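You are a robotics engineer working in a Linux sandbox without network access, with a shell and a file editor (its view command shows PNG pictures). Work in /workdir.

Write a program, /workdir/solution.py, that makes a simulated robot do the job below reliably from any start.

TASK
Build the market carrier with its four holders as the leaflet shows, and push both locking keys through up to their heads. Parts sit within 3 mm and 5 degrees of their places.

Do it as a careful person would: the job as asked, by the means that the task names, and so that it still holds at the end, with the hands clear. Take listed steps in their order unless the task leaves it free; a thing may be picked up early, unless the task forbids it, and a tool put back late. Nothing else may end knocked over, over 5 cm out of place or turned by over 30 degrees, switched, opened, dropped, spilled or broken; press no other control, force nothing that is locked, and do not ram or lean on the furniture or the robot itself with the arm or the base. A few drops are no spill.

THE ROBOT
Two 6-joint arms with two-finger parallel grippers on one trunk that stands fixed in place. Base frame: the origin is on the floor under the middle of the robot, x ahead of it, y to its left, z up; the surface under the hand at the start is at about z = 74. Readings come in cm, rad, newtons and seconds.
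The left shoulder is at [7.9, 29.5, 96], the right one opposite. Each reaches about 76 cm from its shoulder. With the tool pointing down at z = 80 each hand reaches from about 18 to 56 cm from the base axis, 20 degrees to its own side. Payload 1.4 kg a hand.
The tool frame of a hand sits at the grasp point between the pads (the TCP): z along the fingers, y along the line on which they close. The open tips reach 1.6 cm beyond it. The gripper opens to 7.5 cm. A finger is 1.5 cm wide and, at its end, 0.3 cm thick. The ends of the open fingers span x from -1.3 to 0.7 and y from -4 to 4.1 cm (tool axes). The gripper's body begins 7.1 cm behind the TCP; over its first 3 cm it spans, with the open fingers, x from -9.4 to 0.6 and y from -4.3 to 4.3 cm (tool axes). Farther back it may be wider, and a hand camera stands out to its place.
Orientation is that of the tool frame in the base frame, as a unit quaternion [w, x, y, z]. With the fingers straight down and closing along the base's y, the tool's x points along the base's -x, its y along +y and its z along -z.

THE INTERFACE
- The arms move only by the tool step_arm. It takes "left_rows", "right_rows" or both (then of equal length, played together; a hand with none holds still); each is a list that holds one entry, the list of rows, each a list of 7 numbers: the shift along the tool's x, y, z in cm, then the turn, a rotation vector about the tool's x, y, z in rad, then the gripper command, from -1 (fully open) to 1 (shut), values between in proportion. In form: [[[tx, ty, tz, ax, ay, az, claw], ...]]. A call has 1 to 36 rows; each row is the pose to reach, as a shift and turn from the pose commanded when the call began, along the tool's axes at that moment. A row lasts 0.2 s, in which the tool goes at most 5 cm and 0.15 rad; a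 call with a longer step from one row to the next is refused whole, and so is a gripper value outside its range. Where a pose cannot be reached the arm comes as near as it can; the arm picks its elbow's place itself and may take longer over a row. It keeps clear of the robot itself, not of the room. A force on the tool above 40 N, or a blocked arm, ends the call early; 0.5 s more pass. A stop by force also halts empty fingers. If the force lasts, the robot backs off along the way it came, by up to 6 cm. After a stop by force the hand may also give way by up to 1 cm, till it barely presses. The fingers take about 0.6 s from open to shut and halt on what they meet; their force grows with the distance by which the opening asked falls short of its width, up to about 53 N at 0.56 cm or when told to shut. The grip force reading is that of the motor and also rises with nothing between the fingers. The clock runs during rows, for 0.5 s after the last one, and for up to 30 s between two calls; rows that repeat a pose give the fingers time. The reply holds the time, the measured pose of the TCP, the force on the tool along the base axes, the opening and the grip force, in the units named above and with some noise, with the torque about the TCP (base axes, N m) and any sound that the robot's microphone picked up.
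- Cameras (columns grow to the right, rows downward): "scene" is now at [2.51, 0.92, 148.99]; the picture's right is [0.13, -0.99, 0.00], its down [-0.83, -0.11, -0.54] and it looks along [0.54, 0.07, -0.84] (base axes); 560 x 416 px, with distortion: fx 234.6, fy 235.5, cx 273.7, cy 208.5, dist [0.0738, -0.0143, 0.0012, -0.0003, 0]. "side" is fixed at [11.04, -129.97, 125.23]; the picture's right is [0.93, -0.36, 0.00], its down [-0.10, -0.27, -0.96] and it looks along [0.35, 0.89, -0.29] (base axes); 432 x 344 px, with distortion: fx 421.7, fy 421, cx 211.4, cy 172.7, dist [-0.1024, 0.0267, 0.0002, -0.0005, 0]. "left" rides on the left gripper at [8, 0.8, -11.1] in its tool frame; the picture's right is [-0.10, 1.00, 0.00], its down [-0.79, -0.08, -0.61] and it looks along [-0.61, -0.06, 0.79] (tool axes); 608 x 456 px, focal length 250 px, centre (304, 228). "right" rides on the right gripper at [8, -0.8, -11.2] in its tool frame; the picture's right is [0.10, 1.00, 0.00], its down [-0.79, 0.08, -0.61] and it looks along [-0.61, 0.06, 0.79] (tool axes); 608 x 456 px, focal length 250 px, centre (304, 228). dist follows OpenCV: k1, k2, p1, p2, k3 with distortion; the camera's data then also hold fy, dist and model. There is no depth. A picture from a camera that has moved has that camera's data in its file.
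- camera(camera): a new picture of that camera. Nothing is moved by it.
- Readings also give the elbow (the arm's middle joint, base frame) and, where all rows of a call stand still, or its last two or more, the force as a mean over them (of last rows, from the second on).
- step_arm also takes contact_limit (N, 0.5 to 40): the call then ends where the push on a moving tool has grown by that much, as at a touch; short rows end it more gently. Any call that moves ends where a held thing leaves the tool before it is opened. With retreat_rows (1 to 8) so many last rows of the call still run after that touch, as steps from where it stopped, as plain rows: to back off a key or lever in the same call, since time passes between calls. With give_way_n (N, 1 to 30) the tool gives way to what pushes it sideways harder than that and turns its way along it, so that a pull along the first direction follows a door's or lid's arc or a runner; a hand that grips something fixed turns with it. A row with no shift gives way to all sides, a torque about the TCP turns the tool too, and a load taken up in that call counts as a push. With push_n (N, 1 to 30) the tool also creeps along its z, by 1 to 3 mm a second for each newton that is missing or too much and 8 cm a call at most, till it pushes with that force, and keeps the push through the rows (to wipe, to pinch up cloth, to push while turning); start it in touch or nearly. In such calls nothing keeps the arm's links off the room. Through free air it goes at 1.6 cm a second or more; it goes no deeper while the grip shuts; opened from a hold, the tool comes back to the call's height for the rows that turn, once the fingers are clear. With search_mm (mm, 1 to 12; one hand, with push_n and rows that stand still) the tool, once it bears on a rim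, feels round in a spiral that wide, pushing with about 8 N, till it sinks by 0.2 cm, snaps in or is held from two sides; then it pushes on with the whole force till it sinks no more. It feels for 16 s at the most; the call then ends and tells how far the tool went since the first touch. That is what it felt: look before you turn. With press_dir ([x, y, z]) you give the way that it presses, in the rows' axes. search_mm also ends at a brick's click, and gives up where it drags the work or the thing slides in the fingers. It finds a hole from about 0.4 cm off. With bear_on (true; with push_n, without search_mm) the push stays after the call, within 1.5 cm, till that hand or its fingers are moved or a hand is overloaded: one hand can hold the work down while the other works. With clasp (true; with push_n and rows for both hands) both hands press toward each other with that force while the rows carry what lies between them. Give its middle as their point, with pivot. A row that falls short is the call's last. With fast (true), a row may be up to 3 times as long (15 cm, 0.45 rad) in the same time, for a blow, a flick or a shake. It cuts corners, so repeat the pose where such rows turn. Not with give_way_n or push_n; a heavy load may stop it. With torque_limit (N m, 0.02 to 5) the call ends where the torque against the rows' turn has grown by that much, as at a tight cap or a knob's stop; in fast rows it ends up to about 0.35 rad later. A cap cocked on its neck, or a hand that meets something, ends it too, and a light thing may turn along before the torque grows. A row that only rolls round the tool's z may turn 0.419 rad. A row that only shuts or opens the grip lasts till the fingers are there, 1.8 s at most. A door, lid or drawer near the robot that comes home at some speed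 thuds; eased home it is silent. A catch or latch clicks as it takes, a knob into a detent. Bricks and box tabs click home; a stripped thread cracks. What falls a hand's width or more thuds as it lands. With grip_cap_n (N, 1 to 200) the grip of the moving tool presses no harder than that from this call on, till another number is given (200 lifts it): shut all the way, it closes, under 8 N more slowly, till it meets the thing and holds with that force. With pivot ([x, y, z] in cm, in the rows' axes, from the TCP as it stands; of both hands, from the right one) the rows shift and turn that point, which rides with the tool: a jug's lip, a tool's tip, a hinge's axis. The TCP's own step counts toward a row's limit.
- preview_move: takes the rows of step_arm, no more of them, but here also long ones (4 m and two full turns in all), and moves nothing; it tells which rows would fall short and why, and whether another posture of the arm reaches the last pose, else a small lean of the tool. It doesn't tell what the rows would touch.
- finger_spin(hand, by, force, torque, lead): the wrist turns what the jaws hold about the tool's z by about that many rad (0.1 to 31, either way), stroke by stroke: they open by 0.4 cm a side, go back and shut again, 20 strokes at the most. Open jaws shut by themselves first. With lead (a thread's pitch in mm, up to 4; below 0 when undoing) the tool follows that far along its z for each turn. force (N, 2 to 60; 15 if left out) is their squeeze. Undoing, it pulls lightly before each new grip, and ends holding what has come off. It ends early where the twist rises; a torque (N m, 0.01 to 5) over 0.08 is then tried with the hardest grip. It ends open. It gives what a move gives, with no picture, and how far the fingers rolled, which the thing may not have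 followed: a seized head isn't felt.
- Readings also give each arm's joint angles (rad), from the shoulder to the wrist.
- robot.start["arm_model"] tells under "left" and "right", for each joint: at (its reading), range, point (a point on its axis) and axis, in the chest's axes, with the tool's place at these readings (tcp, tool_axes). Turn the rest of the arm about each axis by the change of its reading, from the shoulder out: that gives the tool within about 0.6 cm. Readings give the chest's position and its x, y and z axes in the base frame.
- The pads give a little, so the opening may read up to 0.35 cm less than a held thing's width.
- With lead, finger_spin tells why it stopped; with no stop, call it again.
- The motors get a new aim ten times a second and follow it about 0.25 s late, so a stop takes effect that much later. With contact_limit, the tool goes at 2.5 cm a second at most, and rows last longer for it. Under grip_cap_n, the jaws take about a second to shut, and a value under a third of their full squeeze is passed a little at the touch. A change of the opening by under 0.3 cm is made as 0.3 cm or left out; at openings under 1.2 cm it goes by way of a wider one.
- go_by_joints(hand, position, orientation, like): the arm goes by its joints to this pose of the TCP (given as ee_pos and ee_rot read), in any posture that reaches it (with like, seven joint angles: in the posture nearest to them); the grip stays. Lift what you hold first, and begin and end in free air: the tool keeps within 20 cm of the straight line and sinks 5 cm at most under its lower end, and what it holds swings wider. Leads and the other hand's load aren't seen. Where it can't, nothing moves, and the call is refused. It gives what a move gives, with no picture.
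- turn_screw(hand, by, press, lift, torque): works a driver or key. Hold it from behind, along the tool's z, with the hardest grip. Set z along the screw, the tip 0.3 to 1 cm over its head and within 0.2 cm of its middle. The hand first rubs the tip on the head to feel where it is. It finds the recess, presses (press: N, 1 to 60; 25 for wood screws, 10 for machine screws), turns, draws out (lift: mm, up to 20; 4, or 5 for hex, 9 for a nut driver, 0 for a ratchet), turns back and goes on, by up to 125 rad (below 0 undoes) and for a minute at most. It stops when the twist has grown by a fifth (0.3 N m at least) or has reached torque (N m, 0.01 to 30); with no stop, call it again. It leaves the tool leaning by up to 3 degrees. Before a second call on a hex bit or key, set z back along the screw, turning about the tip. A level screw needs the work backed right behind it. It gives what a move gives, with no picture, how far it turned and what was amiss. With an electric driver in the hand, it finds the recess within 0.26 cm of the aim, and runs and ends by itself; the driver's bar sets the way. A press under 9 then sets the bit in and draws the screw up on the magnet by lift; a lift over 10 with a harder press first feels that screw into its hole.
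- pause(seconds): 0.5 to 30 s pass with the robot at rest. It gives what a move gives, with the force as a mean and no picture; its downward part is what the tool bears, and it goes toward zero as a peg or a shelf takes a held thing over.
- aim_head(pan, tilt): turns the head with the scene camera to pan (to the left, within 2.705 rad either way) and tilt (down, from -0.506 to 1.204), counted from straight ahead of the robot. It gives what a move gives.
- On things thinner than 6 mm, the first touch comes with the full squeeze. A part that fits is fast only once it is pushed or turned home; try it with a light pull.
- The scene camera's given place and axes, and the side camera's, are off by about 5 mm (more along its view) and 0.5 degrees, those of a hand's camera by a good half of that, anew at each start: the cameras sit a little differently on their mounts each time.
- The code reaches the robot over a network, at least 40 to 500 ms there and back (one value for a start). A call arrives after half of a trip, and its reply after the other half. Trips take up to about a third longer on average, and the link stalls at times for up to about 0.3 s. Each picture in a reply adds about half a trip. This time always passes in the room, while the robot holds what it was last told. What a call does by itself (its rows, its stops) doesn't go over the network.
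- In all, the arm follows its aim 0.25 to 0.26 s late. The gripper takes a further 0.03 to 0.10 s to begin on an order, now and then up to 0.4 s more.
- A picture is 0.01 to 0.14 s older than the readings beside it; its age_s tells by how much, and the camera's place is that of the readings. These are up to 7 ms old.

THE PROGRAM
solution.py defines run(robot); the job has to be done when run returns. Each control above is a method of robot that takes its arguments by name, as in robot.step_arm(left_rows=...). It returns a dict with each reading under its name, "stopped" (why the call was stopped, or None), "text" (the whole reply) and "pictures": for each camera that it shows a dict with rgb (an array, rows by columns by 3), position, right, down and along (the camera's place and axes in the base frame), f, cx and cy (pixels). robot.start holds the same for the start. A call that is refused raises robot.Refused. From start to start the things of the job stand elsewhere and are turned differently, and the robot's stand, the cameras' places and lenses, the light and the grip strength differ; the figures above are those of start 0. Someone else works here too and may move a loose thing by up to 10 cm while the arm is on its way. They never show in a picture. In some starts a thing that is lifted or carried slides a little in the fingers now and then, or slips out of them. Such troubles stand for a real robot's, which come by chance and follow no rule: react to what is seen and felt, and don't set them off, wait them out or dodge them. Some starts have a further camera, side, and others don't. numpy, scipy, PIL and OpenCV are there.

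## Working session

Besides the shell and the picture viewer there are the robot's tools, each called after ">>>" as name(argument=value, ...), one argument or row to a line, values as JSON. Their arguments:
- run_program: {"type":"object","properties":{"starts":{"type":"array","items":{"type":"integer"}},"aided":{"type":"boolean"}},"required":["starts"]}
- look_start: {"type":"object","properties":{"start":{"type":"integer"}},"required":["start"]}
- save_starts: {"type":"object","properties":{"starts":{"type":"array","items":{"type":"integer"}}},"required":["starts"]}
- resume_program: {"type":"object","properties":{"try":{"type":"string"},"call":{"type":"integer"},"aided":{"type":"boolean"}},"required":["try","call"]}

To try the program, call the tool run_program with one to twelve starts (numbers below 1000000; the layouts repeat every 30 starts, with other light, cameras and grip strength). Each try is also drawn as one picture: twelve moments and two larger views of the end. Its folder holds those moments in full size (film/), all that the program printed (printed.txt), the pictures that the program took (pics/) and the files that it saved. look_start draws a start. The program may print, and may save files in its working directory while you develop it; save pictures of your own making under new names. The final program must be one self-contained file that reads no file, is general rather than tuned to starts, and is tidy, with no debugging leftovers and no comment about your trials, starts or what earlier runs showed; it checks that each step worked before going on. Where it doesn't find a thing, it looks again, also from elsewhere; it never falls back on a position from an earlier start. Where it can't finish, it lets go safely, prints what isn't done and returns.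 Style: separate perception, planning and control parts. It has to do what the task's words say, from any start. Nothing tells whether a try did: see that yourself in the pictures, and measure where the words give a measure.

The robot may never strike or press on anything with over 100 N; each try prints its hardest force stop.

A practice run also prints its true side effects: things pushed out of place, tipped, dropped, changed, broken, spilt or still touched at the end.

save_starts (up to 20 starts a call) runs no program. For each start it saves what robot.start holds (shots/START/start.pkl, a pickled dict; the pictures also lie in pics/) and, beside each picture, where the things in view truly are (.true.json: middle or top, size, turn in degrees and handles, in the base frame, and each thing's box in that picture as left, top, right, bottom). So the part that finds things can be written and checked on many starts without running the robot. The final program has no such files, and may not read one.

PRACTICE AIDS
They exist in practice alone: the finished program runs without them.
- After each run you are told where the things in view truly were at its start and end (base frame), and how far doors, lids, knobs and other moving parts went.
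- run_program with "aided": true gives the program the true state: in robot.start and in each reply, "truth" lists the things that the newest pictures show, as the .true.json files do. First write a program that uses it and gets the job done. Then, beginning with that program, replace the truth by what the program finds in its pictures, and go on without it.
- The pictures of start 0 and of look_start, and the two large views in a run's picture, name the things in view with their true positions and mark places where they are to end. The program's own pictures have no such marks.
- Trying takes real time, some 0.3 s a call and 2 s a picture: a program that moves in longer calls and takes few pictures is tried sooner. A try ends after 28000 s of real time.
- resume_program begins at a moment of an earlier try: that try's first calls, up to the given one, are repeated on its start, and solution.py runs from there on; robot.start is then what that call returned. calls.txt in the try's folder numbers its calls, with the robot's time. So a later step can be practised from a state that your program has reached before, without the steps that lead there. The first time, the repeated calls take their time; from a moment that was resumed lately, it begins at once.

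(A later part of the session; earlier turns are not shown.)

```bash
cd /workdir && cat src/g3_job.py
```

```text
# ======================================================================================
# The job: the whole carrier
# ======================================================================================

LAST_PARTS = UPRIGHT, BAR, KEY


class Builder(Fitter):
    """Works through the leaflet. Destination is where the floor is yet to be slid to."""

    destination = None

    def loose(self, shape=None):
        """The parts that are still to be fitted."""
        fitted = [seat.thing for seat in self.seats]
        return [t for t in self.scene.known(shape) if t not in fitted and t.shape not in (FLOOR, RACK)]

    def on_table(self):
        return [t for t in self.loose() if t.parent is None]

    def giving(self, thing, seat, T):
        return {hand: self.planner.giving(hand, thing, seat, T) for hand in SIDE}

    def put_by(self, plan):
        """Carry out a plan for putting a thing down elsewhere. Returns whether there was one."""
        if plan:
            self.pick(plan[0])
            self.set_down(*plan)
        return plan is not None

    def site(self):
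        """The floor's pose for the work, and the boxes that are to be kept free for it and the carrier."""
        floor = self.scene.pose(self.floor) if self.destination is None else self.destination
        return floor, self.planner.track(self.floor, floor) + moved_boxes(floor, CARRIER_BULK)

    def aside(self, thing, harmless=lambda: True, reserved=()):
        """A plan for putting a thing out of the carrier's way, ready for its seat; or None."""
        floor, kept = self.site()
        seat = next(seat for seat in self.seats if seat.shape is thing.shape and seat.thing is None)
        with self.planner.supposing(without=self.loose()):
            give = {hand: np.minimum(costs, 6) for hand, costs in self.giving(thing, seat, floor @ seat.place).items()}
        return self.planner.by_way_of_table(thing, give, [*kept, *reserved], harmless)

    def vacate_spot(self, thing):
        """Move a smaller part off a spot where this one could be put aside. Returns whether that could be done."""
        planner, smaller = self.planner, [t for t in self.on_table() if t.shape.radius < thing.shape.radius]
        with planner.supposing(self.site()[1], smaller):
            spots = planner.spots(thing, thing.shape.stable[:1])
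        groups = dict.fromkeys(tuple(planner.touched_by(moved_boxes(T, thing.shape.boxes), smaller, 1.6)) for T in spots)
        for group in sorted(filter(None, groups), key=len)[:8]:
            with planner.supposing(without=group):
                plan = self.aside(thing)
            if plan and any(self.put_by(self.aside(t, reserved=moved_boxes(plan[1], thing.shape.boxes))) for t in group):
                return True
        return False

    def blockers(self, place, works, wanted):
        """A few things near the place whose absence lets works() come true, none of them needless."""
        def works_without(things):
            with self.planner.supposing(without=things):
                return works()

        things = sorted((t for t in self.on_table() if t not in wanted),
                        key=lambda t: np.linalg.norm((self.scene.pose(t)[:3, 3] - place)[:2]) - t.shape.high[2])[:7]
        if not works_without(things):
            return []
        for thing in things[::-1]:
            rest = [t for t in things if t is not thing]
            things = rest if works_without(rest) else things
        return things

    def make_room(self, place, works, wanted=()):
        """Move one of the things that keep works() from being true. Returns whether that could be done."""
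        things = self.blockers(place, works, wanted)

        def harmless():
            with self.planner.supposing(without=things):
                return works()

        return (any(self.put_by(self.aside(thing, harmless)) for thing in things)
                or (len(wanted) < 2 and any(self.free(thing, wanted) for thing in things)))

    def free(self, thing, others=()):
        """Move one of the things that keep the hands from this one, or else shove it. Returns whether that could be done."""
        if self.planner.can_take(thing):
            return False
        if self.make_room(self.scene.pose(thing)[:3, 3], lambda: self.planner.can_take(thing), [thing, *others]):
            return True
        return thing.parent is None and self.shove_out(thing)

    def shove_out(self, thing):
        """Shove a thing to where it is easier to take, the loose parts apart. Returns whether that could be done."""
        planner = self.planner
        shoves = [shove for hand in SIDE for shove in planner.shoves(hand, thing)]
        with planner.supposing(self.site()[1] if self.destination is not None or thing.shape in LAST_PARTS else (), self.loose()):
            after = np.array([np.mean([planner.hindrance(thing, end) for end in ends]) for _, _, ends in shoves])
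            worthwhile = after < max(planner.hindrance(thing, thing.local) - 0.2, 5)
        if worthwhile.any():
            costs = np.where(worthwhile, 2 * after, np.inf) + [hold.cost for hold, _, _ in shoves]
            self.shove(*shoves[costs.argmin()][:2])
        return worthwhile.any()

    def clear_up(self, but=None):
        """One step toward having no fallen part, but one of this shape, lie on another. Returns whether nothing more can be done."""
        for thing in self.on_table():
            others = [t for t in self.scene.known() if t not in (thing, self.stock.rack)]
            if (thing.shape is not but and not thing.shape.is_resting(thing.local)
                    and any(self.planner.touched_by(moved_boxes(self.scene.pose(t), t.shape.boxes), [thing], 0.6) for t in others)
                    and self.put_by(self.aside(thing))):
                return False
        return True

    def draw_in(self):
        """One step toward having the floor within reach. Returns whether nothing more can be done for that."""
        for goal in self.planner.workplaces(self.floor):
            self.destination = goal
            in_way = self.planner.touched_by(self.planner.track(self.floor, goal), self.on_table(), 1.5)
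            if not in_way:
                self.slide_floor(goal)
                break
            thing = max(in_way, key=lambda t: t.shape.radius)
            if self.put_by(self.aside(thing)) or self.free(thing) or self.vacate_spot(thing):
                return False
        self.destination = None
        return True

    def set_out(self):
        """One step toward having the last parts where the carrier won't hem them in. Returns whether they are."""
        with self.planner.supposing(moved_boxes(self.scene.pose(self.floor), CARRIER_BULK), self.loose()):
            hemmed = [t for t in self.on_table() if t.shape in LAST_PARTS and not self.planner.can_take(t, askew=False)]
        return not any(self.put_by(self.aside(thing)) or (thing.local[2, 2] < 0.9 and self.free(thing)) for thing in hemmed)

    def fill(self, seat):
        """One step toward having the seat filled. Returns whether it is."""
        uppermost = all(s.thing is None or s.shape is seat.shape for s in self.seats[self.seats.index(seat):])
        if seat.thing is not None and uppermost and seat.shape not in SWAY and self.astray(seat):
            seat.thing = None
            raise Trouble(f"a {NAMES[seat.shape]} stands askew")
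        if seat.thing is not None:
            if seat.short > HOME_SLACK / 2:
                self.squeeze_home(seat)
            return seat.short < HOME_SLACK
        if self.clear_up(seat.shape):
            self.fetch(seat)
        return False

    def fit(self, seat, hold, *passing):
        """Take a part and fit it, with the other hand if a pose and a hold for passing it on are given."""
        self.pick(hold)
        if passing:
            self.pass_on(hold, *passing)
        self.insert(self.hold, seat)

    def fetch(self, seat):
        """Fit a part into the seat, one that has gone astray first; or else do something that makes that possible."""
        planner, T, things = self.planner, self.seat_pose(seat), self.loose(seat.shape)
        things = [t for t in things if t.parent is self.floor or (t.parent is None and not t.shape.is_resting(t.local))] or things
        give = self.giving(things[0], seat, T)
        if min(costs.min() for costs in give.values()) == np.inf:
            if self.make_room(T[:3, 3], lambda: min(costs.min() for costs in self.giving(things[0], seat, T).values()) < np.inf):
                return None
            raise Trouble(f"the {things[0].name}'s seat is out of reach")
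        holds = [hold for thing in things for hold in [planner.direct(thing, T @ seat.last, give)] if hold]
        if holds:
            return self.fit(seat, min(holds, key=lambda hold: hold.cost))
        if any(self.put_by(planner.by_way_of_table(thing, give)) for thing in things):
            return None
        for thing in things:
            plan = planner.by_way_of_air(thing, T @ seat.last, give)
            if plan:
                return self.fit(seat, *plan)
        onward = {max(SIDE, key=lambda hand: give[hand].min()): grasps(seat.shape).costs}
        if any(map(self.free, things)) or any(self.put_by(planner.by_way_of_table(thing, onward)) for thing in things):
            return None
        raise Trouble(f"no way to take the {things[0].name}")

    def fill_all(self, seats):
        """One step on the first of these seats that isn't filled, or on the last if its part is in hand. Returns whether all are."""
        if self.hold is not None:
            self.insert(self.hold, seats[-1])
        return all(self.fill(seat) for seat in seats)

    def recover(self):
        """After a mishap: free the hands, but for the card, which can't stand, and find what is not where it was."""
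        hold = self.hold
        if hold is not None and self.fingers_hold(hold) and (hold.width > 0.6 or hold.thing not in self.look(hold.hand).misses):
            self.park(OTHER[hold.hand])
            if hold.thing.shape is not CARD:
                self.set_down(hold, self.planner.resting_place(hold))
        elif hold is not None:
            self.hold, arm = None, self.arms[hold.hand]
            self.scene.put(hold.thing, None, self.planner.landing(hold.thing), lying(3, 1))
            if self.planner.space(hold.hand, arm.gap).gaps(arm.model.solve(shift(z=LIFT) @ arm.tool()))[0] > 0.5:
                arm.glide(shift(z=LIFT) @ arm.tool())
            self.find_again(hold.thing)
        self.park_both()
        self.look("scene")
        self.find_again(*(thing for thing in (self.floor, self.stock.rack, *self.loose()) if thing.missed))
        self.search_table()

    def persist(self, step, *arguments):
        """Repeat a step till it tells that it is done, recovering from each mishap."""
        mishaps, trouble, self.excused = 0, None, []
        for _ in range(25):
            try:
                if trouble:
                    self.recover()
                trouble = None
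                if step(*arguments):
                    return
            except Trouble as error:
                print("Mishap:", error)
                for hand, arm in self.arms.items():
                    self.planner.shunned[hand].append(arm.tool())
                mishaps, trouble = mishaps + 1, error
                if mishaps > 8:
                    raise
        raise Trouble("the work makes no headway")

    def misplaced(self):
        """Look the carrier over. Returns the seats whose parts are not in place."""
        self.expect_sway()
        top = apply(self.scene.pose(self.floor), (0, 0, 15))
        for hand, side in SIDE.items():
            self.park_both()
            for way in ((-0.8, 0.3 * side, 0.7), (-0.1, 0.5 * side, 1)):
                self.look_from(hand, top, way, 28)
        return [seat for seat in self.seats if self.astray(seat) or seat.thing.missed]

    def straighten(self, seat):
        """Take hold of the bar and set the handle upright."""
        bar, here = seat.thing, self.scene.pose(seat.thing)
        costs = {hand: (self.planner.rate(hand, bar, [here], TAKING_PLAY) + grasps(BAR).costs)[None] for hand in SIDE}
        hold = self.planner.hold(bar, costs, [])
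        if hold is None:
            raise Trouble("no way to take hold of the handle")
        self.grip(hold)
        arm = self.arms[hold.hand]
        goal = hold.tool(self.planned_pose(seat))
        arm.glide(goal, step=0.2)
        arm.settle(goal, goal[:3, 3])
        self.draw_off(hold, hold.gap)

    def finish(self):
        """One step toward having every part in place. Returns whether all are."""
        wrong = self.misplaced()
        for seat in wrong:
            if seat.shape is BAR:
                self.straighten(seat)
            elif seat.shape is KEY:
                self.check(seat, [])
                self.fill(seat)
            else:
                continue
            return False
        for seat in wrong:
            print(f"Not in place: a {NAMES[seat.shape]}")
        return True

    def build(self):
        self.survey()
        self.search_table()
        self.seats = leaflet_seats(np.sign(self.scene.pose(self.floor)[0, 1]))
        self.persist(self.clear_up)
        self.persist(self.draw_in)
        for count, seat in enumerate(self.seats):
            if seat.shape is not self.seats[count - 1].shape:
                self.persist(self.set_out)
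            self.persist(self.fill_all, self.seats[:count + 1])
        self.persist(self.finish)

    def stand_clear(self):
        """Put down what is held, and take both hands away."""
        with contextlib.suppress(Trouble):
            if self.hold is not None and self.fingers_hold(self.hold):
                self.set_down(self.hold, self.planner.resting_place(self.hold))
        with contextlib.suppress(Trouble):
            self.park_both()


def run(robot):
    builder = Builder(robot)
    try:
        builder.build()
    except Trouble as trouble:
        left = [NAMES[seat.shape] for seat in builder.seats if seat.thing is None or seat.short > HOME_SLACK]
        print(f"Not finished: {trouble}. Still to be fitted: {', '.join(left) if builder.seats else 'all parts'}.")
    builder.stand_clear()
```

```bash
cd /workdir && cat src/g2_fitting.py src/g1_handling.py
```

```text
# ======================================================================================
# The job: fitting a part into its seat
# ======================================================================================

SEATED = np.array([0.04, 0.04, 0.03, 0.008, 0.008, 0.008])


class Fitter(Handler):
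    seats = ()

    def planned_pose(self, seat):
        return self.scene.pose(self.floor) @ seat.place

    def seat_pose(self, seat):
        """The seat as it has swayed with its bearers."""
        T, sways = self.planned_pose(seat), []
        for bearer in seat.bearers:
            planned = self.planned_pose(bearer)
            point = np.clip(apply(inverse(planned), T[:3, 3]), bearer.shape.low, bearer.shape.high)
            sways.append(apply(self.scene.pose(bearer.thing), point) - apply(planned, point))
        return shift(*np.mean(sways, 0)) @ T if sways else T

    def expect_sway(self):
        """The handle yields to the lightest touch, and stands up again by itself."""
        for seat in self.seats:
            if seat.thing and seat.shape in SWAY:
                T = self.planned_pose(seat) @ shift(*-seat.inward * seat.short)
                self.scene.put(seat.thing, self.floor, T, SWAY[seat.shape], T)

    def offset(self, thing, seat):
        return inverse(self.seat_pose(seat)) @ self.scene.pose(thing)

    def short_of(self, thing, seat, goal=EYE):
        """How far the thing's outermost corner is short of a pose in its seat; infinite where it is beside that."""
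        offset, corners = self.offset(thing, seat), cuboid(*np.c_[thing.shape.low, thing.shape.high][:2], [0])
        if np.linalg.norm(np.cross(offset[:3, 3] - goal[:3, 3], seat.inward)) > 0.5:
            return np.inf
        return ((apply(goal, corners) - apply(offset, corners)) @ seat.inward).max()

    def astray(self, seat):
        """Whether the seat's part is shifted or turned by more than its play there allows."""
        offset = inverse(self.planned_pose(seat)) @ self.scene.pose(seat.thing)
        off = np.linalg.norm(apply(offset, seat.shape.middle) - seat.shape.middle)
        return off > (0.27 if seat.shape in SWAY else 0.36) or separation(EYE, offset)[1] > 0.075

    def post_lookout(self, hold, T, others):
        """Bring the free hand's camera to where it sees the held thing at T. Returns the camera that now does."""
        hand = OTHER[hold.hand]
        self.arms[hand].opening = 0
        for q in self.planner.lookouts(hold, T, others)[:3]:
            with contextlib.suppress(Trouble):
                self.go(hand, q)
                return hand
        return "scene"

    def line_up(self, hold, seat, stop, lookout):
        """Bring the held thing to the start of its way in, by sight."""
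        thing, arm = hold.thing, self.arms[hold.hand]
        arm.glide(self.tool_for(thing, self.seat_pose(seat) @ stop.pose))
        arm.keep_aim()
        for _ in range(3):
            self.watch(hold, lookout)
            goal, before = self.seat_pose(seat) @ stop.pose, arm.q
            arm.settle(self.tool_for(thing, goal), apply(goal, stop.point), lever=seat.lever)
            if travel(before, arm.q) < 1.0:
                break

    def work_in(self, hold, seat, stops, lookout):
        """Take the held thing along the stops. Returns whether it got to the last."""
        poses, forces, points = sampled(stops)
        T = self.seat_pose(seat)
        self.arms[hold.hand].bear(self.tool_for(hold.thing, T @ poses), [apply(T @ P, p) for P, p in zip(poses, points)],
                                  forces @ T[:3, :3].T)
        self.scene.loosen(self.floor, lying(0.05, 0.004))
        self.scene.loosen(hold.thing, SLIP, self.scene.pads(hold.hand))
        self.expect_sway()
        self.watch(hold, lookout)
        return self.short_of(hold.thing, seat, stops[-1].pose) < stops[-1].slack

    def wiggle(self, hold, seat, lookout):
        """Press the thing in while a sideways push goes round and round, ever stronger."""
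        here = self.offset(hold.thing, seat)
        stops = [Stop(here)]
        for angle in np.arange(16) * np.pi / 3:
            aside = np.array([np.cos(angle), np.sin(angle), 0]) * min(1.0, 0.4 + angle / 12)
            stops.append(Stop(shift(*0.25 * aside - 0.1 * UP) @ blend(here, shift(z=here[2, 3]), 0.7), 2.5 * aside - 3 * UP))
        return self.work_in(hold, seat, stops + [Stop(EYE, -5 * UP, slack=min(0.45, 0.4 * seat.depth))], lookout)

    def go_in(self, hold, seat, way, lookout):
        self.line_up(hold, seat, way[0], lookout)
        checks = [0] + [i for i, stop in enumerate(way) if stop.slack]
        if all(self.work_in(hold, seat, way[first:last + 1], lookout) for first, last in zip(checks, checks[1:])):
            return True
        return not seat.bearers and any(self.wiggle(hold, seat, lookout) for _ in range(2))

    def draw_out(self, hold, seat):
        """Take the held thing straight back till it is clear of the seat, however that has swayed."""
        thing, arm, T = hold.thing, self.arms[hold.hand], self.planned_pose(seat)
        arm.relax()
        inward, here = T[:3, :3] @ seat.inward, self.scene.pose(thing)
        way = (here[:3, 3] - T[:3, 3]) @ inward + seat.depth + (1.7 if seat.shape is KEY else 1.2)
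        arm.glide(self.tool_for(thing, shift(*-inward * way) @ here), step=0.3)
        self.expect_sway()

    def leave_in(self, hold, seat, lookout):
        """Set the handle upright if it has swayed, let go, and see that the thing has stayed."""
        thing, arm = hold.thing, self.arms[hold.hand]
        short = np.clip(self.short_of(thing, seat), 0, seat.depth)
        short, sinking = (short, 0.0) if seat.shape is KEY else (0.0, short)
        T = self.planned_pose(seat) @ shift(*-seat.inward * short)
        if seat.bearers:
            arm.relax()
            arm.glide(shift(*(T - self.scene.pose(thing))[:2, 3]) @ arm.tool(), step=0.2)
        self.let_go(hold, self.floor, T, SEATED * max(1, sinking / 0.1))
        seat.thing, seat.short = thing, short
        self.expect_sway()
        self.check(seat, [self.look(camera) for camera in (hold.hand, lookout)])

    def check(self, seat, pictures):
        """Empty the seat again unless the pictures show its part in it."""
        thing = seat.thing
        seen = any(thing in p.fits for p in pictures)
        short = self.short_of(thing, seat) if seen or not any(thing in p.misses for p in pictures) else np.inf
        if short > (seat.depth - 0.13 if seat.shape is KEY else 0.3):
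            seat.thing, seat.short = None, 0.0
            if not seen:
                self.find_again(thing)
            raise Trouble(f"the {thing.name} has not stayed in its seat")
        if seat.shape is KEY:
            seat.short = max(short, 0)

    def insert(self, hold, seat):
        thing, arm = hold.thing, self.arms[hold.hand]
        if not any(self.carry(hold, lambda: self.seat_pose(seat) @ seat.approach) for _ in range(4)):
            raise Trouble("things keep going astray")
        T = self.seat_pose(seat)
        ways = self.planner.ranked_ways(hold, seat, T)
        lookout = self.post_lookout(hold, T @ seat.mouth, [T @ way[0].pose for way in ways])
        self.watch(hold, lookout)
        for way in itertools.islice(itertools.cycle(ways), 12 if seat.bearers else 6):
            try:
                done = self.go_in(hold, seat, way, lookout)
            except Trouble:
                self.draw_out(hold, seat)
                raise
            if done:
                return self.leave_in(hold, seat, lookout)
            self.draw_out(hold, seat)
        arm.glide(self.tool_for(thing, self.seat_pose(seat) @ seat.approach))
        raise Trouble(f"the {thing.name} won't go into its seat")

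    def squeeze_home(self, seat):
        """Press a started key home between two fingers, one on its head and one behind the tenon."""
        gap, T = opening(SQUEEZE_WIDTH + seat.short, TAKING_PLAY), self.seat_pose(seat)
        hold = self.planner.squeeze(seat.thing, T @ shift(-seat.short / 2), gap)
        self.reach(hold)
        arm = self.arms[hold.hand]
        start = arm.tool()
        try:
            for share in (0.4, 0.7, 1.0):
                arm.opening = gap + share * (SQUEEZE_WIDTH - 0.5 - gap)
                arm.glide(shift(*T[:3, 0] * share * seat.short / 2) @ start, step=0.15)
            arm.set_opening(0)
            seat.short = np.clip(arm.gap + 0.15 - SQUEEZE_WIDTH, 0, seat.short)
        finally:
            self.draw_off(hold, opening(max(arm.gap, SQUEEZE_WIDTH), TAKING_PLAY))
            self.expect_sway()
        self.check(seat, [self.look(hold.hand)])
# ======================================================================================
# The job: taking parts and setting them down
# ======================================================================================

IN_HAND = np.array([0.15, 0.03, 0.15, 0.02, 0.03, 0.02])
STAND_OFF = 12.0


class Handler(Explorer):
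    """Handles one thing at a time; hold tells how, for as long as it is in a hand."""

    hold = None

    def tool_for(self, thing, T):
        return T @ inverse(thing.local)

    def fingers_hold(self, hold):
        return abs(self.arms[hold.hand].gap - hold.width + 0.13) < 0.45

    def watch(self, hold, *others):
        """Look at a held thing, which may have slid in the fingers; with these other cameras too."""
        thing = hold.thing
        for spreads in (SLIP, 25 * SLIP):
            if not self.fingers_hold(hold):
                raise Trouble(f"the {thing.name} has left the fingers")
            self.scene.loosen(thing, spreads, self.scene.pads(hold.hand))
            pictures = [self.look(camera) for camera in (hold.hand, *others)]
            if any(thing in p.fits for p in pictures) or not any(thing in p.misses for p in pictures):
                return pictures
        raise Trouble(f"the {thing.name} can't be seen in the fingers")

    def gripping(self, hold):
        """The tool's pose for a hold. A part that leans in the rack is set upright, so that it doesn't jam in its slot."""
        T = self.scene.pose(hold.thing)
        return hold.tool(turn(2, np.arctan2(T[1, 0], T[0, 0]), T[:3, 3]) if hold.thing.parent is self.stock.rack else T)

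    def come_up(self, hold, short):
        """Take the open hand to where it comes at the thing from, or till so short of that."""
        arm = self.arms[hold.hand]
        arm.opening = hold.gap
        self.go(hold.hand, arm.model.solve(hold.coming @ self.gripping(hold)), short)

    def close_in(self, hold):
        arm = self.arms[hold.hand]
        for away, rounds in ((hold.coming, 3), (EYE, 2)):
            target = away @ self.gripping(hold)
            arm.glide(target)
            arm.settle(target, apply(target, PAD_MIDDLE), 0.16, rounds=rounds, plumb=0.8)

    def reach(self, hold):
        """Bring the open hand round the thing by sight."""
        thing, hand = hold.thing, hold.hand
        self.park_both()
        if self.heed(self.look("scene")):
            raise Trouble("a thing was not where it had been")
        for short in (STAND_OFF, 0.0):
            self.come_up(hold, short)
            if thing.parent is None:
                self.scene.loosen(thing, lying(0.2, 0.2 / thing.shape.radius))
            pictures = self.look(hand), self.look("scene")
            if self.heed(*pictures):
                raise Trouble("a thing was not where it had been")
            if thing in pictures[0].misses and (thing.missed or not short):
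                self.find_again(thing)
                raise Trouble(f"the {thing.name} was not where it had been")
        self.close_in(hold)

    def draw_off(self, hold, gap, way=None):
        """Open the fingers and take them clear of the thing."""
        arm = self.arms[hold.hand]
        arm.set_opening(gap)
        arm.glide((hold.coming if way is None else way) @ arm.tool())

    def grip(self, hold):
        self.reach(hold)
        self.arms[hold.hand].set_opening(0)
        if not self.fingers_hold(hold):
            self.draw_off(hold, hold.gap)
            self.scene.loosen(hold.thing, lying(0.5, 0.5 / hold.thing.shape.radius))
            raise Trouble(f"the fingers missed the {hold.thing.name}")

    def pick(self, hold):
        thing, arm, base = hold.thing, self.arms[hold.hand], hold.thing.parent
        self.grip(hold)
        self.scene.put(thing, hold.hand, arm.tool() @ inverse(hold.grasp), IN_HAND, self.scene.pads(hold.hand))
        self.hold = hold
        if thing.shape is KEY and base is self.floor:
            arm.glide(self.tool_for(thing, self.scene.pose(thing) @ shift(-3)), step=0.3)
        start = arm.tool()
        arm.glide(shift(z=LIFT) @ start)
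        if base is not None and arm.tool()[2, 3] < start[2, 3] + LIFT - 0.7:
            arm.glide(start, step=0.3)
            self.let_go(hold, base, self.scene.pose(thing), IN_RACK)
            raise Trouble(f"the {thing.name} jams in the {base.name}")
        self.watch(hold)

    def carry(self, hold, target):
        """Bring the held thing to the pose that target() gives. Returns False where it had to look for something instead."""
        for short in (STAND_OFF, 0.0):
            self.go(hold.hand, self.arms[hold.hand].model.solve(self.tool_for(hold.thing, target())), short)
            if self.heed(*self.watch(hold, "scene")):
                self.park(OTHER[hold.hand])
                return False
        return True

    def pass_on(self, first, T, second):
        """Bring the held thing to the pose T, and let the other hand take it over."""
        thing, arm = first.thing, self.arms[second.hand]
        if not self.carry(first, lambda: T):
            raise Trouble("a thing was not where it had been")
        for short in (STAND_OFF, 0.0):
            self.come_up(second, short)
            self.watch(first, second.hand)
        self.close_in(second)
        arm.set_opening(0)
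        gap = opening(first.width, 2 * TAKING_PLAY)
        way = self.planner.retreat(first.hand, thing, self.scene.pose(thing), inverse(thing.local), gap, 0.0, arm.q)
        if way is None or not self.fingers_hold(second):
            self.draw_off(second, second.gap)
            raise Trouble(f"the {thing.name} could not be passed on")
        self.scene.put(thing, second.hand, arm.tool() @ inverse(second.grasp), 2 * IN_HAND, self.scene.pads(second.hand))
        self.hold = second
        self.draw_off(first, gap, way)
        self.watch(second, first.hand)
        self.park(first.hand)

    def let_go(self, hold, parent, T, spreads):
        """Leave the held thing, which stays at about T."""
        thing, gap = hold.thing, opening(hold.width, LEAVING_PLAY)
        way = self.planner.retreat(hold.hand, thing, self.scene.pose(thing), inverse(thing.local), gap)
        self.arms[hold.hand].relax()
        self.scene.put(thing, parent, T, spreads, T)
        self.hold = None
        self.draw_off(hold, gap, way)

    def set_down(self, hold, spot):
        thing, arm = hold.thing, self.arms[hold.hand]
        if not self.carry(hold, lambda: shift(z=LIFT) @ spot):
            raise Trouble("a thing was not where it had been")
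        above = self.tool_for(thing, shift(z=0.5) @ spot)
        arm.glide(above)
        arm.settle(above, spot[:3, 3], 0.1, thing.shape.radius, 3)
        arm.glide(shift(z=-0.7) @ above, step=0.3)
        self.let_go(hold, None, spot, np.full(6, 0.02) + lying(0.2, 0.03))
        if thing in self.look(hold.hand).misses:
            self.find_again(thing)

    def shove(self, hold, way):
        """Shove a thing along the way with the shut fingers, and see where it has got to."""
        arm = self.arms[hold.hand]
        self.reach(hold)
        end = shift(*way) @ arm.tool()
        arm.glide(end, *(away @ shift(*-0.5 * unit(way)) @ end for away in (EYE, hold.coming)), step=0.3)
        self.find_again(hold.thing)

    def slide_floor(self, goal):
        """Pinch the floor between a socket and its edge, and draw it over the table."""
        floor, here = self.floor, self.scene.pose(self.floor)
        costs = {hand: self.planner.rate(hand, floor, blend(here, goal, np.linspace(0, 1, 4)), TAKING_PLAY)[None] for hand in SIDE}
        hold = self.planner.hold(floor, costs, [goal])
        if hold is None:
            raise Trouble("no way to draw the carrier floor nearer")
        self.grip(hold)
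        arm, way = self.arms[hold.hand], goal @ inverse(here)
        start = arm.tool()
        tools = lines([start, way @ start], 0.5)
        try:
            arm.bear(tools, tools[:, :3, 3], np.outer(np.minimum(np.arange(len(tools)), 3), unit(way[:3, 3])))
        finally:
            arm.relax()
            self.scene.put(floor, None, FLOOR.at_rest(arm.tool() @ inverse(start) @ self.scene.pose(floor)), lying(0.3, 0.03))
            self.draw_off(hold, hold.gap)
        if floor not in self.look(hold.hand).fits:
            self.find_again(floor)
```

```bash
cd /workdir && cat src/e2_planner.py
```

```text
# ======================================================================================
# Planning: where to look from, how to hold a part, and where to put it by
# ======================================================================================

PARKED = np.array([0, -0.6, 1.9, 0.7, np.pi / 2, 0])
TAKING_PLAY, LEAVING_PLAY, LIFT = 1.5, 0.9, 3.5
TWISTS = (0.0, -0.2, 0.2, -0.4, 0.4)
WORKPLACES = (45.0, 47.0), (48.0, 49.0), (49.5, 50.5)


@dataclasses.dataclass
class Hold:
    """How a hand takes a thing: the grasp on the thing's twin, the fingers' gap, and the shift that the hand comes from."""

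    thing: Thing
    hand: str
    twin: np.ndarray
    grasp: np.ndarray
    width: float
    gap: float
    cost: float
    coming: np.ndarray

    def tool(self, T):
        """The tool's pose for the thing at T."""
        return T @ self.twin @ self.grasp


def opening(width, play):
    return float(np.clip(width + play, 1.3, FULL_GAP))


def stretch(q):
    """A cost that grows as the elbow straightens, where the hand is ever harder to place."""
    return 0.08 / (q[..., 2] - 0.24) ** 3


def twisted(tools, angle):
    """Tool poses turned about the plumb line through their pads."""
    pads = turn(2, np.zeros(tools.shape[:-2]), apply(tools, PAD_MIDDLE))
    return pads @ turn(2, angle) @ inverse(pads) @ tools


def shoved(shape, T, point, step, count, readiness):
    """Poses through which a part that lies at T goes when this point of it is taken so many steps; it turns with that readiness."""
    poses = [T]
    for k in range(count):
        lever = (point + k * step - apply(poses[-1], shape.middle)) * (1, 1, 0)
        spin = readiness * np.cross(lever, step)[2] / (lever @ lever + shape.radius ** 2 / 4)
        poses.append(turn(2, spin, point + (k + 1) * step) @ shift(*-point - k * step) @ poses[-1])
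    return np.array(poses)


def surroundings(middle):
    """The table with this middle, and the walls and the shelf that stand just beyond its edges."""
    (near, right), (far, left) = middle - TABLE_HALF, middle + TABLE_HALF
    return [span(near, far, right, left, 60, TABLE_TOP), span(-40, far + 20, left + 1, left + 20, 0, 200),
            span(far + 1, far + 20, right, left, 0, 200), span(middle[0] - 9, far, right - 30, right - 3, 0, 200)]


def moved_boxes(T, boxes):
    return [(T @ box, half) for box, half in boxes]


def timed(space, path, short=0.0):
    """Postures along the path till so short of its end, one to a row: slow at the ends, at corners and where it is tight."""
    q = np.vstack([path[0]] + [between(a, b, 0.5)[1:] for a, b in zip(path, path[1:])])
    q = q[:max(2, np.flatnonzero(travel(q, q[-1]) >= short).max(initial=0) + 1)]
    along = np.r_[0, np.cumsum(travel(q[:-1], q[1:]))]
    speed = np.interp(along, along[::4], np.clip(0.7 + 1.2 * space.gaps(q[::4]), 1.0, 5.0))
    for corner in path:
        speed[travel(q, corner).argmin()] = 1.5
    speed[[0, -1]] = 1.0
    speed = np.sqrt((speed ** 2 + 2.0 * np.abs(along[:, None] - along)).min(1))
    time = np.r_[0, np.cumsum(np.diff(along) / speed[1:])]
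    rows = np.linspace(0, time[-1], int(time[-1]) + 2)[1:]
    return np.transpose([np.interp(rows, time, column) for column in q.T])


class Planner:
    def __init__(self, scene, lenses):
        self.scene, self.lenses, self.rng = scene, lenses, np.random.default_rng(2)
        self.room = [span(14, 110, -70, 70, 60, TABLE_TOP), span(0, 110, 48, 70, 0, 200), span(35, 110, -70, -49, 0, 200)]
        self.unexplored = [span(14, 110, -70, 70, 60, 100.5)]
        self.supposed, self.ignored = [], []
        self.shunned = {hand: [] for hand in SIDE}

    @contextlib.contextmanager
    def supposing(self, boxes=(), without=()):
        """Plan as if these boxes were there, and these things were not."""
        before = self.supposed, self.ignored
        self.supposed, self.ignored = [*before[0], *boxes], [*before[1], *without]
        try:
            yield
        finally:
            self.supposed, self.ignored = before

    def boxes(self, without=()):
        """The room, and the things that aren't in a hand or left out."""
        things = [t for t in self.scene.known() if t not in (*without, *self.ignored) and t.parent not in SIDE]
        return self.room + self.unexplored + self.supposed + [
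            box for thing in things for box in moved_boxes(self.scene.pose(thing), thing.shape.boxes)]

    def space(self, hand, gap, without=(), other_q=None):
        """The room for one arm and its load, with the other arm as it stands or at other_q."""
        other = OTHER[hand]
        links = self.scene.arms[other].links(self.scene.postures[other][0] if other_q is None else other_q)
        robot = TRUNK + [box for link, boxes in zip(links, LIMB_BOXES) for box in moved_boxes(link, boxes)]
        load, beside = self.scene.held(hand), self.scene.held(other)
        if beside is not None and beside not in without:
            robot += moved_boxes(links[3] @ beside.local, beside.shape.boxes)
        spheres = load and np.c_[apply(load.local, load.shape.spheres[:, :3]), load.shape.spheres[:, 3]]
        return Space(self.scene.arms[hand], self.boxes(without), robot, gap, spheres)

    def viewpoints(self, hand, target, side, distance, scatter, strictness=4.0, around=0.0):
        """Clear postures whose camera sees the target and so far around it from about that side, the best first."""
        count, model = 1500, self.scene.arms[hand]
        sides = unit(unit(side) + scatter * self.rng.normal(size=(count, 3)))
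        distances = distance * self.rng.uniform(0.85, 1.3, count)
        rays = unit(self.rng.uniform((-0.45, -0.55, 1), (0.45, -0.25 + around / 60, 1), (count, 3)))
        aiming = unit(rays - sides) * np.pi
        cameras = (from_vector(np.c_[target + sides * distances[:, None], aiming])
                   @ from_vector(np.c_[0 * rays, rays * self.rng.uniform(-np.pi, np.pi, (count, 1))]))
        q = model.solve(cameras @ inverse(model.seat()))
        margins = limit_margin(q)
        costs = strictness * (1 - sides @ unit(side)) + distances / distance - np.minimum(margins, 0.4)
        patch = np.array(list(itertools.product((-1, -0.4, 0.4, 1), (-1, -0.4, 0.4, 1), (0, 0.8))))
        x, y, deep = np.moveaxis(apply(inverse(cameras), target + around * patch), -1, 0)
        costs -= 3 * ((np.abs(x) < 1.15 * deep) & (np.abs(y) < 0.87 * deep) & (y < 1.1 * np.abs(x) - 0.12 * deep)).mean(1)
        chosen = np.flatnonzero(margins > 0.12)
        chosen = chosen[np.argsort(costs[chosen])[:300]]
        if not len(chosen):
            return q[:0]
        gaps = self.space(hand, self.scene.postures[hand][2]).gaps(q[chosen], 2.5)
        costs = costs[chosen] - 0.3 * gaps + travel(q[chosen], self.scene.postures[hand][0]) / 300
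        return q[chosen[np.argsort(costs)[gaps[np.argsort(costs)] > 1.5]]]

    def rate(self, hand, thing, poses, play, wanted=None, twist=0.0):
        """The cost of each grasp for taking the thing through these poses, with the fingers opened by play at the first."""
        options = grasps(thing.shape)
        costs = np.full(len(options.costs), np.inf)
        if wanted is not None and not wanted.any():
            return costs
        tools = twisted(np.array(poses)[:, None] @ options.poses, twist)
        tools[:, [] if wanted is None else ~wanted] = np.nan
        q = self.scene.arms[hand].solve(tools)
        margins = limit_margin(q).min(0)
        usable = margins > 0.08
        for width in np.unique(options.widths[usable]):
            chosen = np.flatnonzero(usable & (options.widths == width))
            gaps = self.space(hand, opening(width, play), [thing], PARKED).gaps(q[0, chosen], 1.5, False)
            shut = self.space(hand, width, [thing], PARKED)
            for row in q[1:]:
                gaps[gaps > 0.12] = np.minimum(gaps[gaps > 0.12], shut.gaps(row[chosen[gaps > 0.12]], 1.5, False))
            chosen, gaps = chosen[gaps > 0.12], gaps[gaps > 0.12]
            costs[chosen] = 0.15 / gaps + 0.12 / margins[chosen] + stretch(q[:, chosen]).max(0)
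        return costs + 2 * self.failures(hand, tools).max(0)

    def failures(self, hand, tools):
        """How often the hand has failed at about each of these poses."""
        return sum((np.abs((tools - T) / (0.3, 0.3, 0.3, 3.5)).max((-2, -1)) < 1 for T in self.shunned[hand]), np.zeros(tools.shape[:-2]))

    def retreat(self, hand, thing, T, grasp, gap, twist=0.0, other_q=PARKED):
        """A straight shift that takes the open hand clear of the thing at T, or None."""
        tool, model = T @ grasp, self.scene.arms[hand]
        space, spheres = self.space(hand, gap, [thing], other_q), hand_spheres(gap)
        own = Obstacles(moved_boxes(T, thing.shape.boxes))
        back, up = -tool[:3, 2], unit(UP - tool[:3, 1] * tool[2, 1])
        tool = twisted(tool, twist)
        for direction in (back, unit(back + up), up):
            shifts = turn(2, np.zeros(20), np.outer(np.arange(1, 21) * 0.5, direction))
            around = space.gaps(model.solve(shifts @ tool), 1.5, False)
            free = np.flatnonzero(np.minimum(own.gaps(shifts @ tool, spheres), around + 0.3) > 1.0)
            if len(free) and around[:free[0]].min(initial=1) > 0.1:
                passing = apply(inverse(T) @ shifts[:free[0] + 1] @ tool, spheres[:, :3])
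                if all((thing.shape.distance(points) - spheres[:, 3]).min() > 0.05 for points in passing):
                    return shifts[free[0]]
        return None

    def taking(self, hand, thing, T, wanted=None, twists=TWISTS[:1]):
        """Costs of the grasps (columns) for lifting the thing from T, for each twist and twin (rows).

        With a twist the fingers come askew, and turn the thing into line as they shut.
        """
        return np.array([10 * abs(twist) + self.rate(hand, thing, [T @ twin, shift(z=LIFT) @ T @ twin],
                                                     TAKING_PLAY + 6 * abs(twist), wanted, twist)
                         for twist in twists for twin in thing.shape.twins])

    def any_taking(self, thing, askew=True):
        """Costs {hand: table} for lifting the thing from where it is, askew only if there is no other way; or None."""
        for twists in (TWISTS[:1], TWISTS)[:1 + askew]:
            costs = {hand: self.taking(hand, thing, self.scene.pose(thing), None, twists) + grasps(thing.shape).costs for hand in SIDE}
            if self.hold(thing, costs, []):
                return costs
        return None

    def giving(self, hand, thing, seat, T):
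        """Costs of the grasps for fitting the thing into the seat at T."""
        options = grasps(thing.shape)
        costs = options.costs + self.rate(hand, thing, [T @ seat.last, T @ seat.mouth, T @ seat.approach], LEAVING_PLAY)
        starts = T @ np.array([way[0].pose for way in seat.ways()])[:, None] @ options.poses[costs < np.inf]
        barred = (limit_margin(self.scene.arms[hand].solve(starts)) < 0.08).mean(0)
        costs[costs < np.inf] += np.where(barred < 1, barred, np.inf)
        return costs

    def hold(self, thing, costs, goals):
        """The cheapest of the grasps {hand: costs} that the hand can come to and go from, or None."""
        options, T = grasps(thing.shape), self.scene.pose(thing)
        ranked = sorted((cost, hand, *index) for hand, table in costs.items()
                        for index, cost in np.ndenumerate(table) if cost < np.inf)
        for cost, hand, row, i in ranked[:25]:
            twist, twin = list(itertools.product(TWISTS, thing.shape.twins))[row]
            grasp, width = options.poses[i], options.widths[i]
            gap = opening(width, TAKING_PLAY + 6 * abs(twist))
            coming = self.retreat(hand, thing, T @ twin, grasp, gap, twist)
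            if coming is not None and self.failures(hand, T @ twin @ grasp) < 3 and all(
                    self.retreat(hand, thing, goal, grasp, opening(width, LEAVING_PLAY)) is not None for goal in goals):
                twin = inverse(T) @ twisted(T @ twin @ grasp, twist) @ inverse(grasp)
                return Hold(thing, hand, twin, grasp, width, gap, cost, coming)
        return None

    def direct(self, thing, T, give):
        """A hold that takes the thing from where it is to T by one of the given grasps, or None."""
        here = self.scene.pose(thing)
        return self.hold(thing, {hand: costs + self.taking(hand, thing, here, costs < np.inf)
                                 for hand, costs in give.items()}, [T])

    def can_take(self, thing, askew=True):
        return self.any_taking(thing, askew) is not None

    def spots(self, thing, rests):
        """Poses at which the thing could rest on the table, well clear of all else; many lie square to the robot."""
        count, shape = 8000, thing.shape
        places = np.c_[self.rng.uniform((23, -50), (58, 50), (count, 2)), np.full(count, TABLE_TOP)]
        headings = self.rng.integers(4, size=count) * np.pi / 2 + self.rng.normal(size=count) * self.rng.choice((0.05, 1), count)
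        poses = turn(2, headings, places) @ self.rng.choice([rest @ twin for rest in rests for twin in shape.twins], count)
        table, half = self.room[0]
        corners = (apply(poses, cuboid(*np.c_[shape.low, shape.high])) - table[:3, 3])[..., :2]
        poses[:, :2, 3] += np.maximum(1 - half[:2] - corners.min(1), 0) + np.minimum(half[:2] - 1 - corners.max(1), 0)
        gaps = Obstacles(self.boxes([thing])[1:]).gaps(poses, shape.spheres, 3.0)
        return poses[np.argsort(-gaps, kind="stable")[:(gaps > 1.3).sum()]]

    def leaving(self, hand, thing, spot, wanted):
        """Costs of the wanted grasps for putting the thing down at the spot."""
        return self.rate(hand, thing, [spot, shift(z=LIFT) @ spot], LEAVING_PLAY, wanted)

    def by_way_of_table(self, thing, give, reserved=(), harmless=lambda: True):
        """A hold, and a spot from which one of the given grasps can take the thing on; or None.

        The spot lies outside the reserved boxes, and harmless() is true with the thing there.
        """
        take, found = self.any_taking(thing), []
        if take is None:
            return None
        with self.supposing(reserved):
            spots = self.spots(thing, thing.shape.stable)
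        for spot in spots[:800]:
            costs = {hand: table + self.leaving(hand, thing, spot, table.min(0) < np.inf) for hand, table in take.items()}
            if min(table.min() for table in costs.values()) == np.inf:
                continue
            with self.supposing(reserved):
                onward = min((table + self.taking(hand, thing, spot, table < np.inf)).min() for hand, table in give.items())
            onward += 2 * (thing.shape.stable[0][2, 2] - spot[2, 2])
            hold = self.hold(thing, costs, [spot]) if onward < np.inf else None
            with self.supposing(moved_boxes(spot, thing.shape.boxes), [thing]):
                if hold and harmless():
                    found.append((hold.cost + 1.5 * onward, onward < 5, hold, spot))
            if sum(ready for _, ready, *_ in found) >= 8 or len(found) >= 60:
                break
        return min(found, key=lambda item: item[0])[2:] if found else None

    def meetings(self, thing, first, take, give):
        """Yields (cost, first, pose, i, j): at the pose the first hand can hold the thing by grasp i, and the other by j."""
        options = grasps(thing.shape)
        pairs = take[:, None] + give
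        for j in np.flatnonzero(give < np.inf):
            gaps = Obstacles(LIMB_BOXES[3]).gaps(inverse(options.poses) @ options.poses[j], hand_spheres(FULL_GAP), 6.0)
            pairs[:, j] += np.where(gaps > 1.5, 6 / np.maximum(gaps, 1), np.inf)
        for _ in range(500 if pairs.min() < np.inf else 0):
            T = pose(Rotation.from_quat(self.rng.normal(size=4)).as_matrix(), self.rng.uniform((33, -12, 90), (50, 12, 112)))
            T = T @ shift(*-thing.shape.middle)
            costs = pairs + self.rate(first, thing, [T], TAKING_PLAY, pairs.min(1) < np.inf)[:, None]
            costs += self.rate(OTHER[first], thing, [T], TAKING_PLAY, costs.min(0) < np.inf)
            if costs.min() < np.inf:
                yield costs.min(), first, T, *np.unravel_index(costs.argmin(), costs.shape)

    def by_way_of_air(self, thing, goal, give):
        """A hold, and a pose at which the other hand takes the thing over with a hold that suits the goal; or None."""
        take, options = self.any_taking(thing), grasps(thing.shape)
        meetings = [m for hand in take or () for m in self.meetings(thing, hand, take[hand].min(0), give[OTHER[hand]])]
        for cost, first, T, i, j in sorted(meetings, key=lambda meeting: meeting[0])[:60]:
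            chosen = {first: i, OTHER[first]: j}
            q = {hand: self.scene.arms[hand].solve(T @ options.poses[k]) for hand, k in chosen.items()}
            gaps = {hand: opening(options.widths[k], 2 * TAKING_PLAY) for hand, k in chosen.items()}
            if (Obstacles(self.boxes([thing]) + TRUNK).gaps(T[None], thing.shape.spheres)[0] < 3
                    or min(self.space(hand, gaps[hand], [thing], q[OTHER[hand]]).gaps(q[hand])[0] for hand in SIDE) < 1):
                continue
            leaving, coming = (self.retreat(hand, thing, T, options.poses[k], gaps[hand], 0.0, q[OTHER[hand]]) for hand, k in chosen.items())
            hold = self.hold(thing, {first: np.where(np.arange(len(options.costs)) == i, take[first], np.inf)}, [])
            last = self.retreat(OTHER[first], thing, goal, options.poses[j], opening(options.widths[j], LEAVING_PLAY))
            if all(found is not None for found in (leaving, coming, hold, last)):
                return hold, T, Hold(thing, OTHER[first], EYE, options.poses[j], options.widths[j], gaps[OTHER[first]], cost, coming)
        return None

    def beside(self, space, thing):
        """Poses of the shut hand in this space with its fingertips close to a lying thing."""
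        shape, T, rng = thing.shape, self.scene.pose(thing), self.rng
        points = rng.uniform(shape.low - 1.5, shape.high + 1.5, (20000, 3))
        points = apply(T, points[np.abs(shape.distance(points) - 1) < 0.5])
        headings = np.arctan2(points[:, 1] - 30 * space.model.side, points[:, 0] - 6) + rng.uniform(-0.6, 0.6, len(points))
        tools = (turn(2, headings, points) @ turn(1, np.pi - rng.uniform(0, 1.1, len(points)))
                 @ turn(2, rng.uniform(-1.7, 1.7, len(points))) @ shift(*-PAD_MIDDLE))
        tools[:, 2, 3] += np.maximum(TABLE_TOP + 0.55 - apply(tools, FINGER[:, :3])[..., 2].min(1), 0)
        tools = tools[limit_margin(space.model.solve(tools)) > 0.1]
        tools = tools[space.gaps(space.model.solve(tools), 1.5) > 0.2]
        return tools[np.abs(finger_gaps(shape, inverse(T) @ tools, 0)[0] - 0.6) < 0.3] if len(tools) else tools

    def facing(self, thing, tools, step):
        """Those of the tools beside a thing that meet it squarely with this step, and too low to tip it."""
        shape, T = thing.shape, self.scene.pose(thing)
        corners, aside = apply(T, shape.corners), 0.3 * np.cross(step, UP)
        gaps = np.array([finger_gaps(shape, inverse(T) @ shift(*way) @ tools, 0)[0]
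                         for way in (0 * step, 0.4 * step + aside, 0.4 * step - aside, 0.4 * step + 0.1 * UP)])
        low = apply(tools, PAD_MIDDLE)[:, 2] - corners[:, 2].min() < max(3.5, 0.45 * np.ptp(corners @ step))
        return tools[low & (gaps[1:].max(0) < gaps[0] - 0.2)]

    def shoves(self, hand, thing):
        """Yields (hold, way, ends): a hold beside a lying thing, a way to shove it along, and poses at which it may end."""
        shape, T, space = thing.shape, self.scene.pose(thing), self.space(hand, 0, [thing], PARKED)
        others, close = Obstacles(self.boxes([thing])[1:]), self.beside(space, thing)
        steps = [apply(turn(2, back + askew), unit(axis * (1, 1, 0)))
                 for axis in T[:3, :3].T if abs(axis[2]) < 0.72 for back in (0, np.pi) for askew in (-0.35, 0, 0.35)]
        for step in steps if len(close) else ():
            tools = self.facing(thing, close, step)[:40]
            q = space.model.solve(np.array([shift(*k * step) @ tools for k in range(15)]))
            rooms = np.minimum.accumulate([space.gaps(row, 1.5) for row in q])
            for i in np.argsort((rooms < 0.2).sum(0), kind="stable")[:8]:
                tool, coming = tools[i], self.retreat(hand, thing, T, inverse(T) @ tools[i], 0)
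                for count in (2, 4, 7, 10, 13) if coming is not None else ():
                    poses = np.array([shoved(shape, T, apply(tool, PAD_MIDDLE) + step, step, count, k) for k in (1, 0.6)])
                    room = min(rooms[count + 1, i], space.gaps(space.model.solve(coming @ shift(*count * step) @ tool))[0])
                    gaps = others.gaps(poses[0], shape.spheres)
                    if room < 0.2 or gaps.min() < min(gaps[0], 0.8) - 0.6 or not self.over_table(apply(poses[:, -1], shape.middle)):
                        break
                    cost = 0.3 / room + 0.12 / limit_margin(q[:count + 2, i]).min() + stretch(q[:count + 2, i]).max()
                    flat = np.array([shape.at_rest(end) for end in poses[:, -1]])
                    ends = np.where(others.gaps(flat, shape.spheres)[:, None, None] > -0.5, flat, poses[:, -1])
                    yield Hold(thing, hand, EYE, inverse(T) @ tool, 0, 0, cost, coming), (count + 0.5) * step, ends

    def hindrance(self, thing, T):
        """How hard the thing would be to take at T. Where there is no way, it still tells how hemmed in and far off it is."""
        cost = min(self.taking(hand, thing, T).min() for hand in SIDE)
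        points = apply(T, thing.shape.spheres[:, :3])
        gaps = Obstacles(self.boxes([thing])[1:] + TRUNK).gaps(turn(2, np.zeros(len(points)), points), np.zeros((1, 4)))
        far = np.abs(np.hypot(points[:, 0] - 6, np.abs(points[:, 1]) - 30) - 35)
        return min(cost, 8) - gaps.mean() / 2 + np.maximum(far - 12, 0).mean() / 5

    def over_table(self, points):
        table, half = self.room[0]
        return (np.abs(points - table[:3, 3]) < half - 4)[..., :2].all()

    def resting_place(self, hold):
        """A spot at which the hand can put down what it holds, if possible so that it can be taken again."""
        thing, hand, found = hold.thing, hold.hand, []
        wanted = (grasps(thing.shape).poses == hold.grasp).all((1, 2))
        for rests in (thing.shape.stable, thing.shape.rests):
            for spot in self.spots(thing, rests)[:600]:
                cost = self.leaving(hand, thing, spot, wanted).min()
                if cost < np.inf and self.retreat(hand, thing, spot, hold.grasp, opening(hold.width, LEAVING_PLAY)) is not None:
                    found.append((cost + 2 * (spot[2, 2] < 0.9), spot))
                if len(found) >= 12:
                    break
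            if found:
                return min(found, key=lambda item: item[0])[1]
        raise Trouble(f"there is no place to put the {thing.name} down")

    def landing(self, thing):
        """About where a thing that has left a hand comes down."""
        fall = np.array([shift(z=-depth) for depth in np.arange(0, 60, 0.5)]) @ self.scene.pose(thing)
        return fall[(Obstacles(self.boxes([thing])).gaps(fall, thing.shape.spheres) < 0).argmax()]

    def track(self, floor, goal):
        """Boxes that the floor passes through when it slides to the goal."""
        return [box for T in blend(self.scene.pose(floor), goal, np.linspace(0, 1, 5)) for box in moved_boxes(T, FLOOR.boxes)]

    def touched_by(self, boxes, things, margin):
        obstacles = Obstacles(boxes)
        return [t for t in things if obstacles.gaps(self.scene.pose(t)[None], t.shape.spheres)[0] < margin]

    def workplaces(self, floor):
        """Poses of the floor at which the arms reach all of its seats: the best, and some that leave more room before it."""
        here, others = self.scene.pose(floor), [t for t in self.scene.known() if t.parent is None and t is not floor]

        def cost(goal):
            in_way = self.touched_by(self.track(floor, goal), others, 1.5)
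            return sum(100 if t.shape is RACK else 1 for t in in_way) + 0.3 * (goal[0, 3] + abs(goal[1, 3]) / 3)

        for nearest, farthest in WORKPLACES:
            if here[0, 3] > farthest + 1:
                yield min((shift(x - here[0, 3], y) @ here for x in np.linspace(nearest, farthest, 3)
                           for y in np.arange(-2, 3) * 0.15 * (here[0, 3] - x)), key=cost)

    def squeeze(self, key, T, gap):
        """A hold on a started key and its tenon, as on a key that is home at T, with the fingers open by this gap."""
        tools, ranked = over_shaft(-0.275, SQUEEZE_WIDTH), []
        spaces = {hand: self.space(hand, gap, [key], PARKED) for hand in SIDE}
        for hand in SIDE:
            space = spaces[hand]
            q = space.model.solve(T @ tools)
            gaps = space.gaps(q, 1.5)
            ranked += [(0.15 / gaps[i] + 0.12 / limit_margin(q[i]) + 0.5 * abs(tools[i, 1, 2]), hand, i)
                       for i in np.flatnonzero((gaps > 0.12) & (limit_margin(q) > 0.08))]
        for cost, hand, i in sorted(ranked):
            for direction in (UP, -(T @ tools[i])[:3, 2]):
                way = np.array([shift(*direction * far) @ T @ tools[i] for far in (1, 2, 3)])
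                if spaces[hand].gaps(spaces[hand].model.solve(way), 1.5).min() > 0.12:
                    return Hold(key, hand, inverse(self.scene.pose(key)) @ T, tools[i], SQUEEZE_WIDTH, gap, cost, shift(*direction * 3))
        raise Trouble(f"no way to squeeze the {key.name} home")

    def ranked_ways(self, hold, seat, T):
        """The ways into the seat at T that are in reach, the roomiest first."""
        space, rated = self.space(hold.hand, hold.width, [hold.thing], PARKED), []
        for way in seat.ways():
            q = space.model.solve(T @ np.array([stop.pose for stop in way]) @ inverse(hold.thing.local))
            room, margin = space.gaps(q, 1.0, False).min(), limit_margin(q).min()
            if margin > 0.04 and room > -0.5:
                rated.append((min(room, 5 * margin), way))
        if not rated:
            raise Trouble(f"the {hold.thing.name}'s seat is out of reach")
        return [way for _, way in sorted(rated, key=lambda item: -item[0])]

    def lookouts(self, hold, T, others):
        """Postures from which the free hand sees the held thing at T well and from another side, the best first.

        They also leave room for holding it at the other poses.
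        """
        scene, thing, hand = self.scene, hold.thing, OTHER[hold.hand]
        working = scene.arms[hold.hand].solve(T @ inverse(thing.local))
        target = apply(T, thing.shape.middle * (1, 1, 0.6))
        other_side = unit(apply(T @ inverse(thing.local), scene.arms[hold.hand].seat()[:3, 3]) - target)
        for distance in (19 + 0.5 * thing.shape.radius, 34):
            views = self.viewpoints(hand, target, (-0.5, 0.6 * SIDE[hand], 0.7), distance, 0.55, 0.0)
            for q in (working, *scene.arms[hold.hand].solve(np.array(others) @ inverse(thing.local))):
                views = views[self.space(hand, 0, [], q).gaps(views) > 3.0]
            if len(views):
                break
        merits = []
        for q in views[:25]:
            picture = self.lenses[hand]
            picture.postures = {hand: (q, 0.0, 0.0), hold.hand: (working, 0.0, hold.width)}
            screens = scene.screens(picture)
            seen = [len(scene.sight(picture, t, screens)) for t in (thing, scene.things[0])]
            side = unit(scene.camera(picture)[:3, 3] - target)
            merits.append(seen[0] * min(seen[1] + 20, 120) * np.linalg.norm(np.cross(side, other_side)))
        return views[np.argsort(merits)[::-1]]
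```

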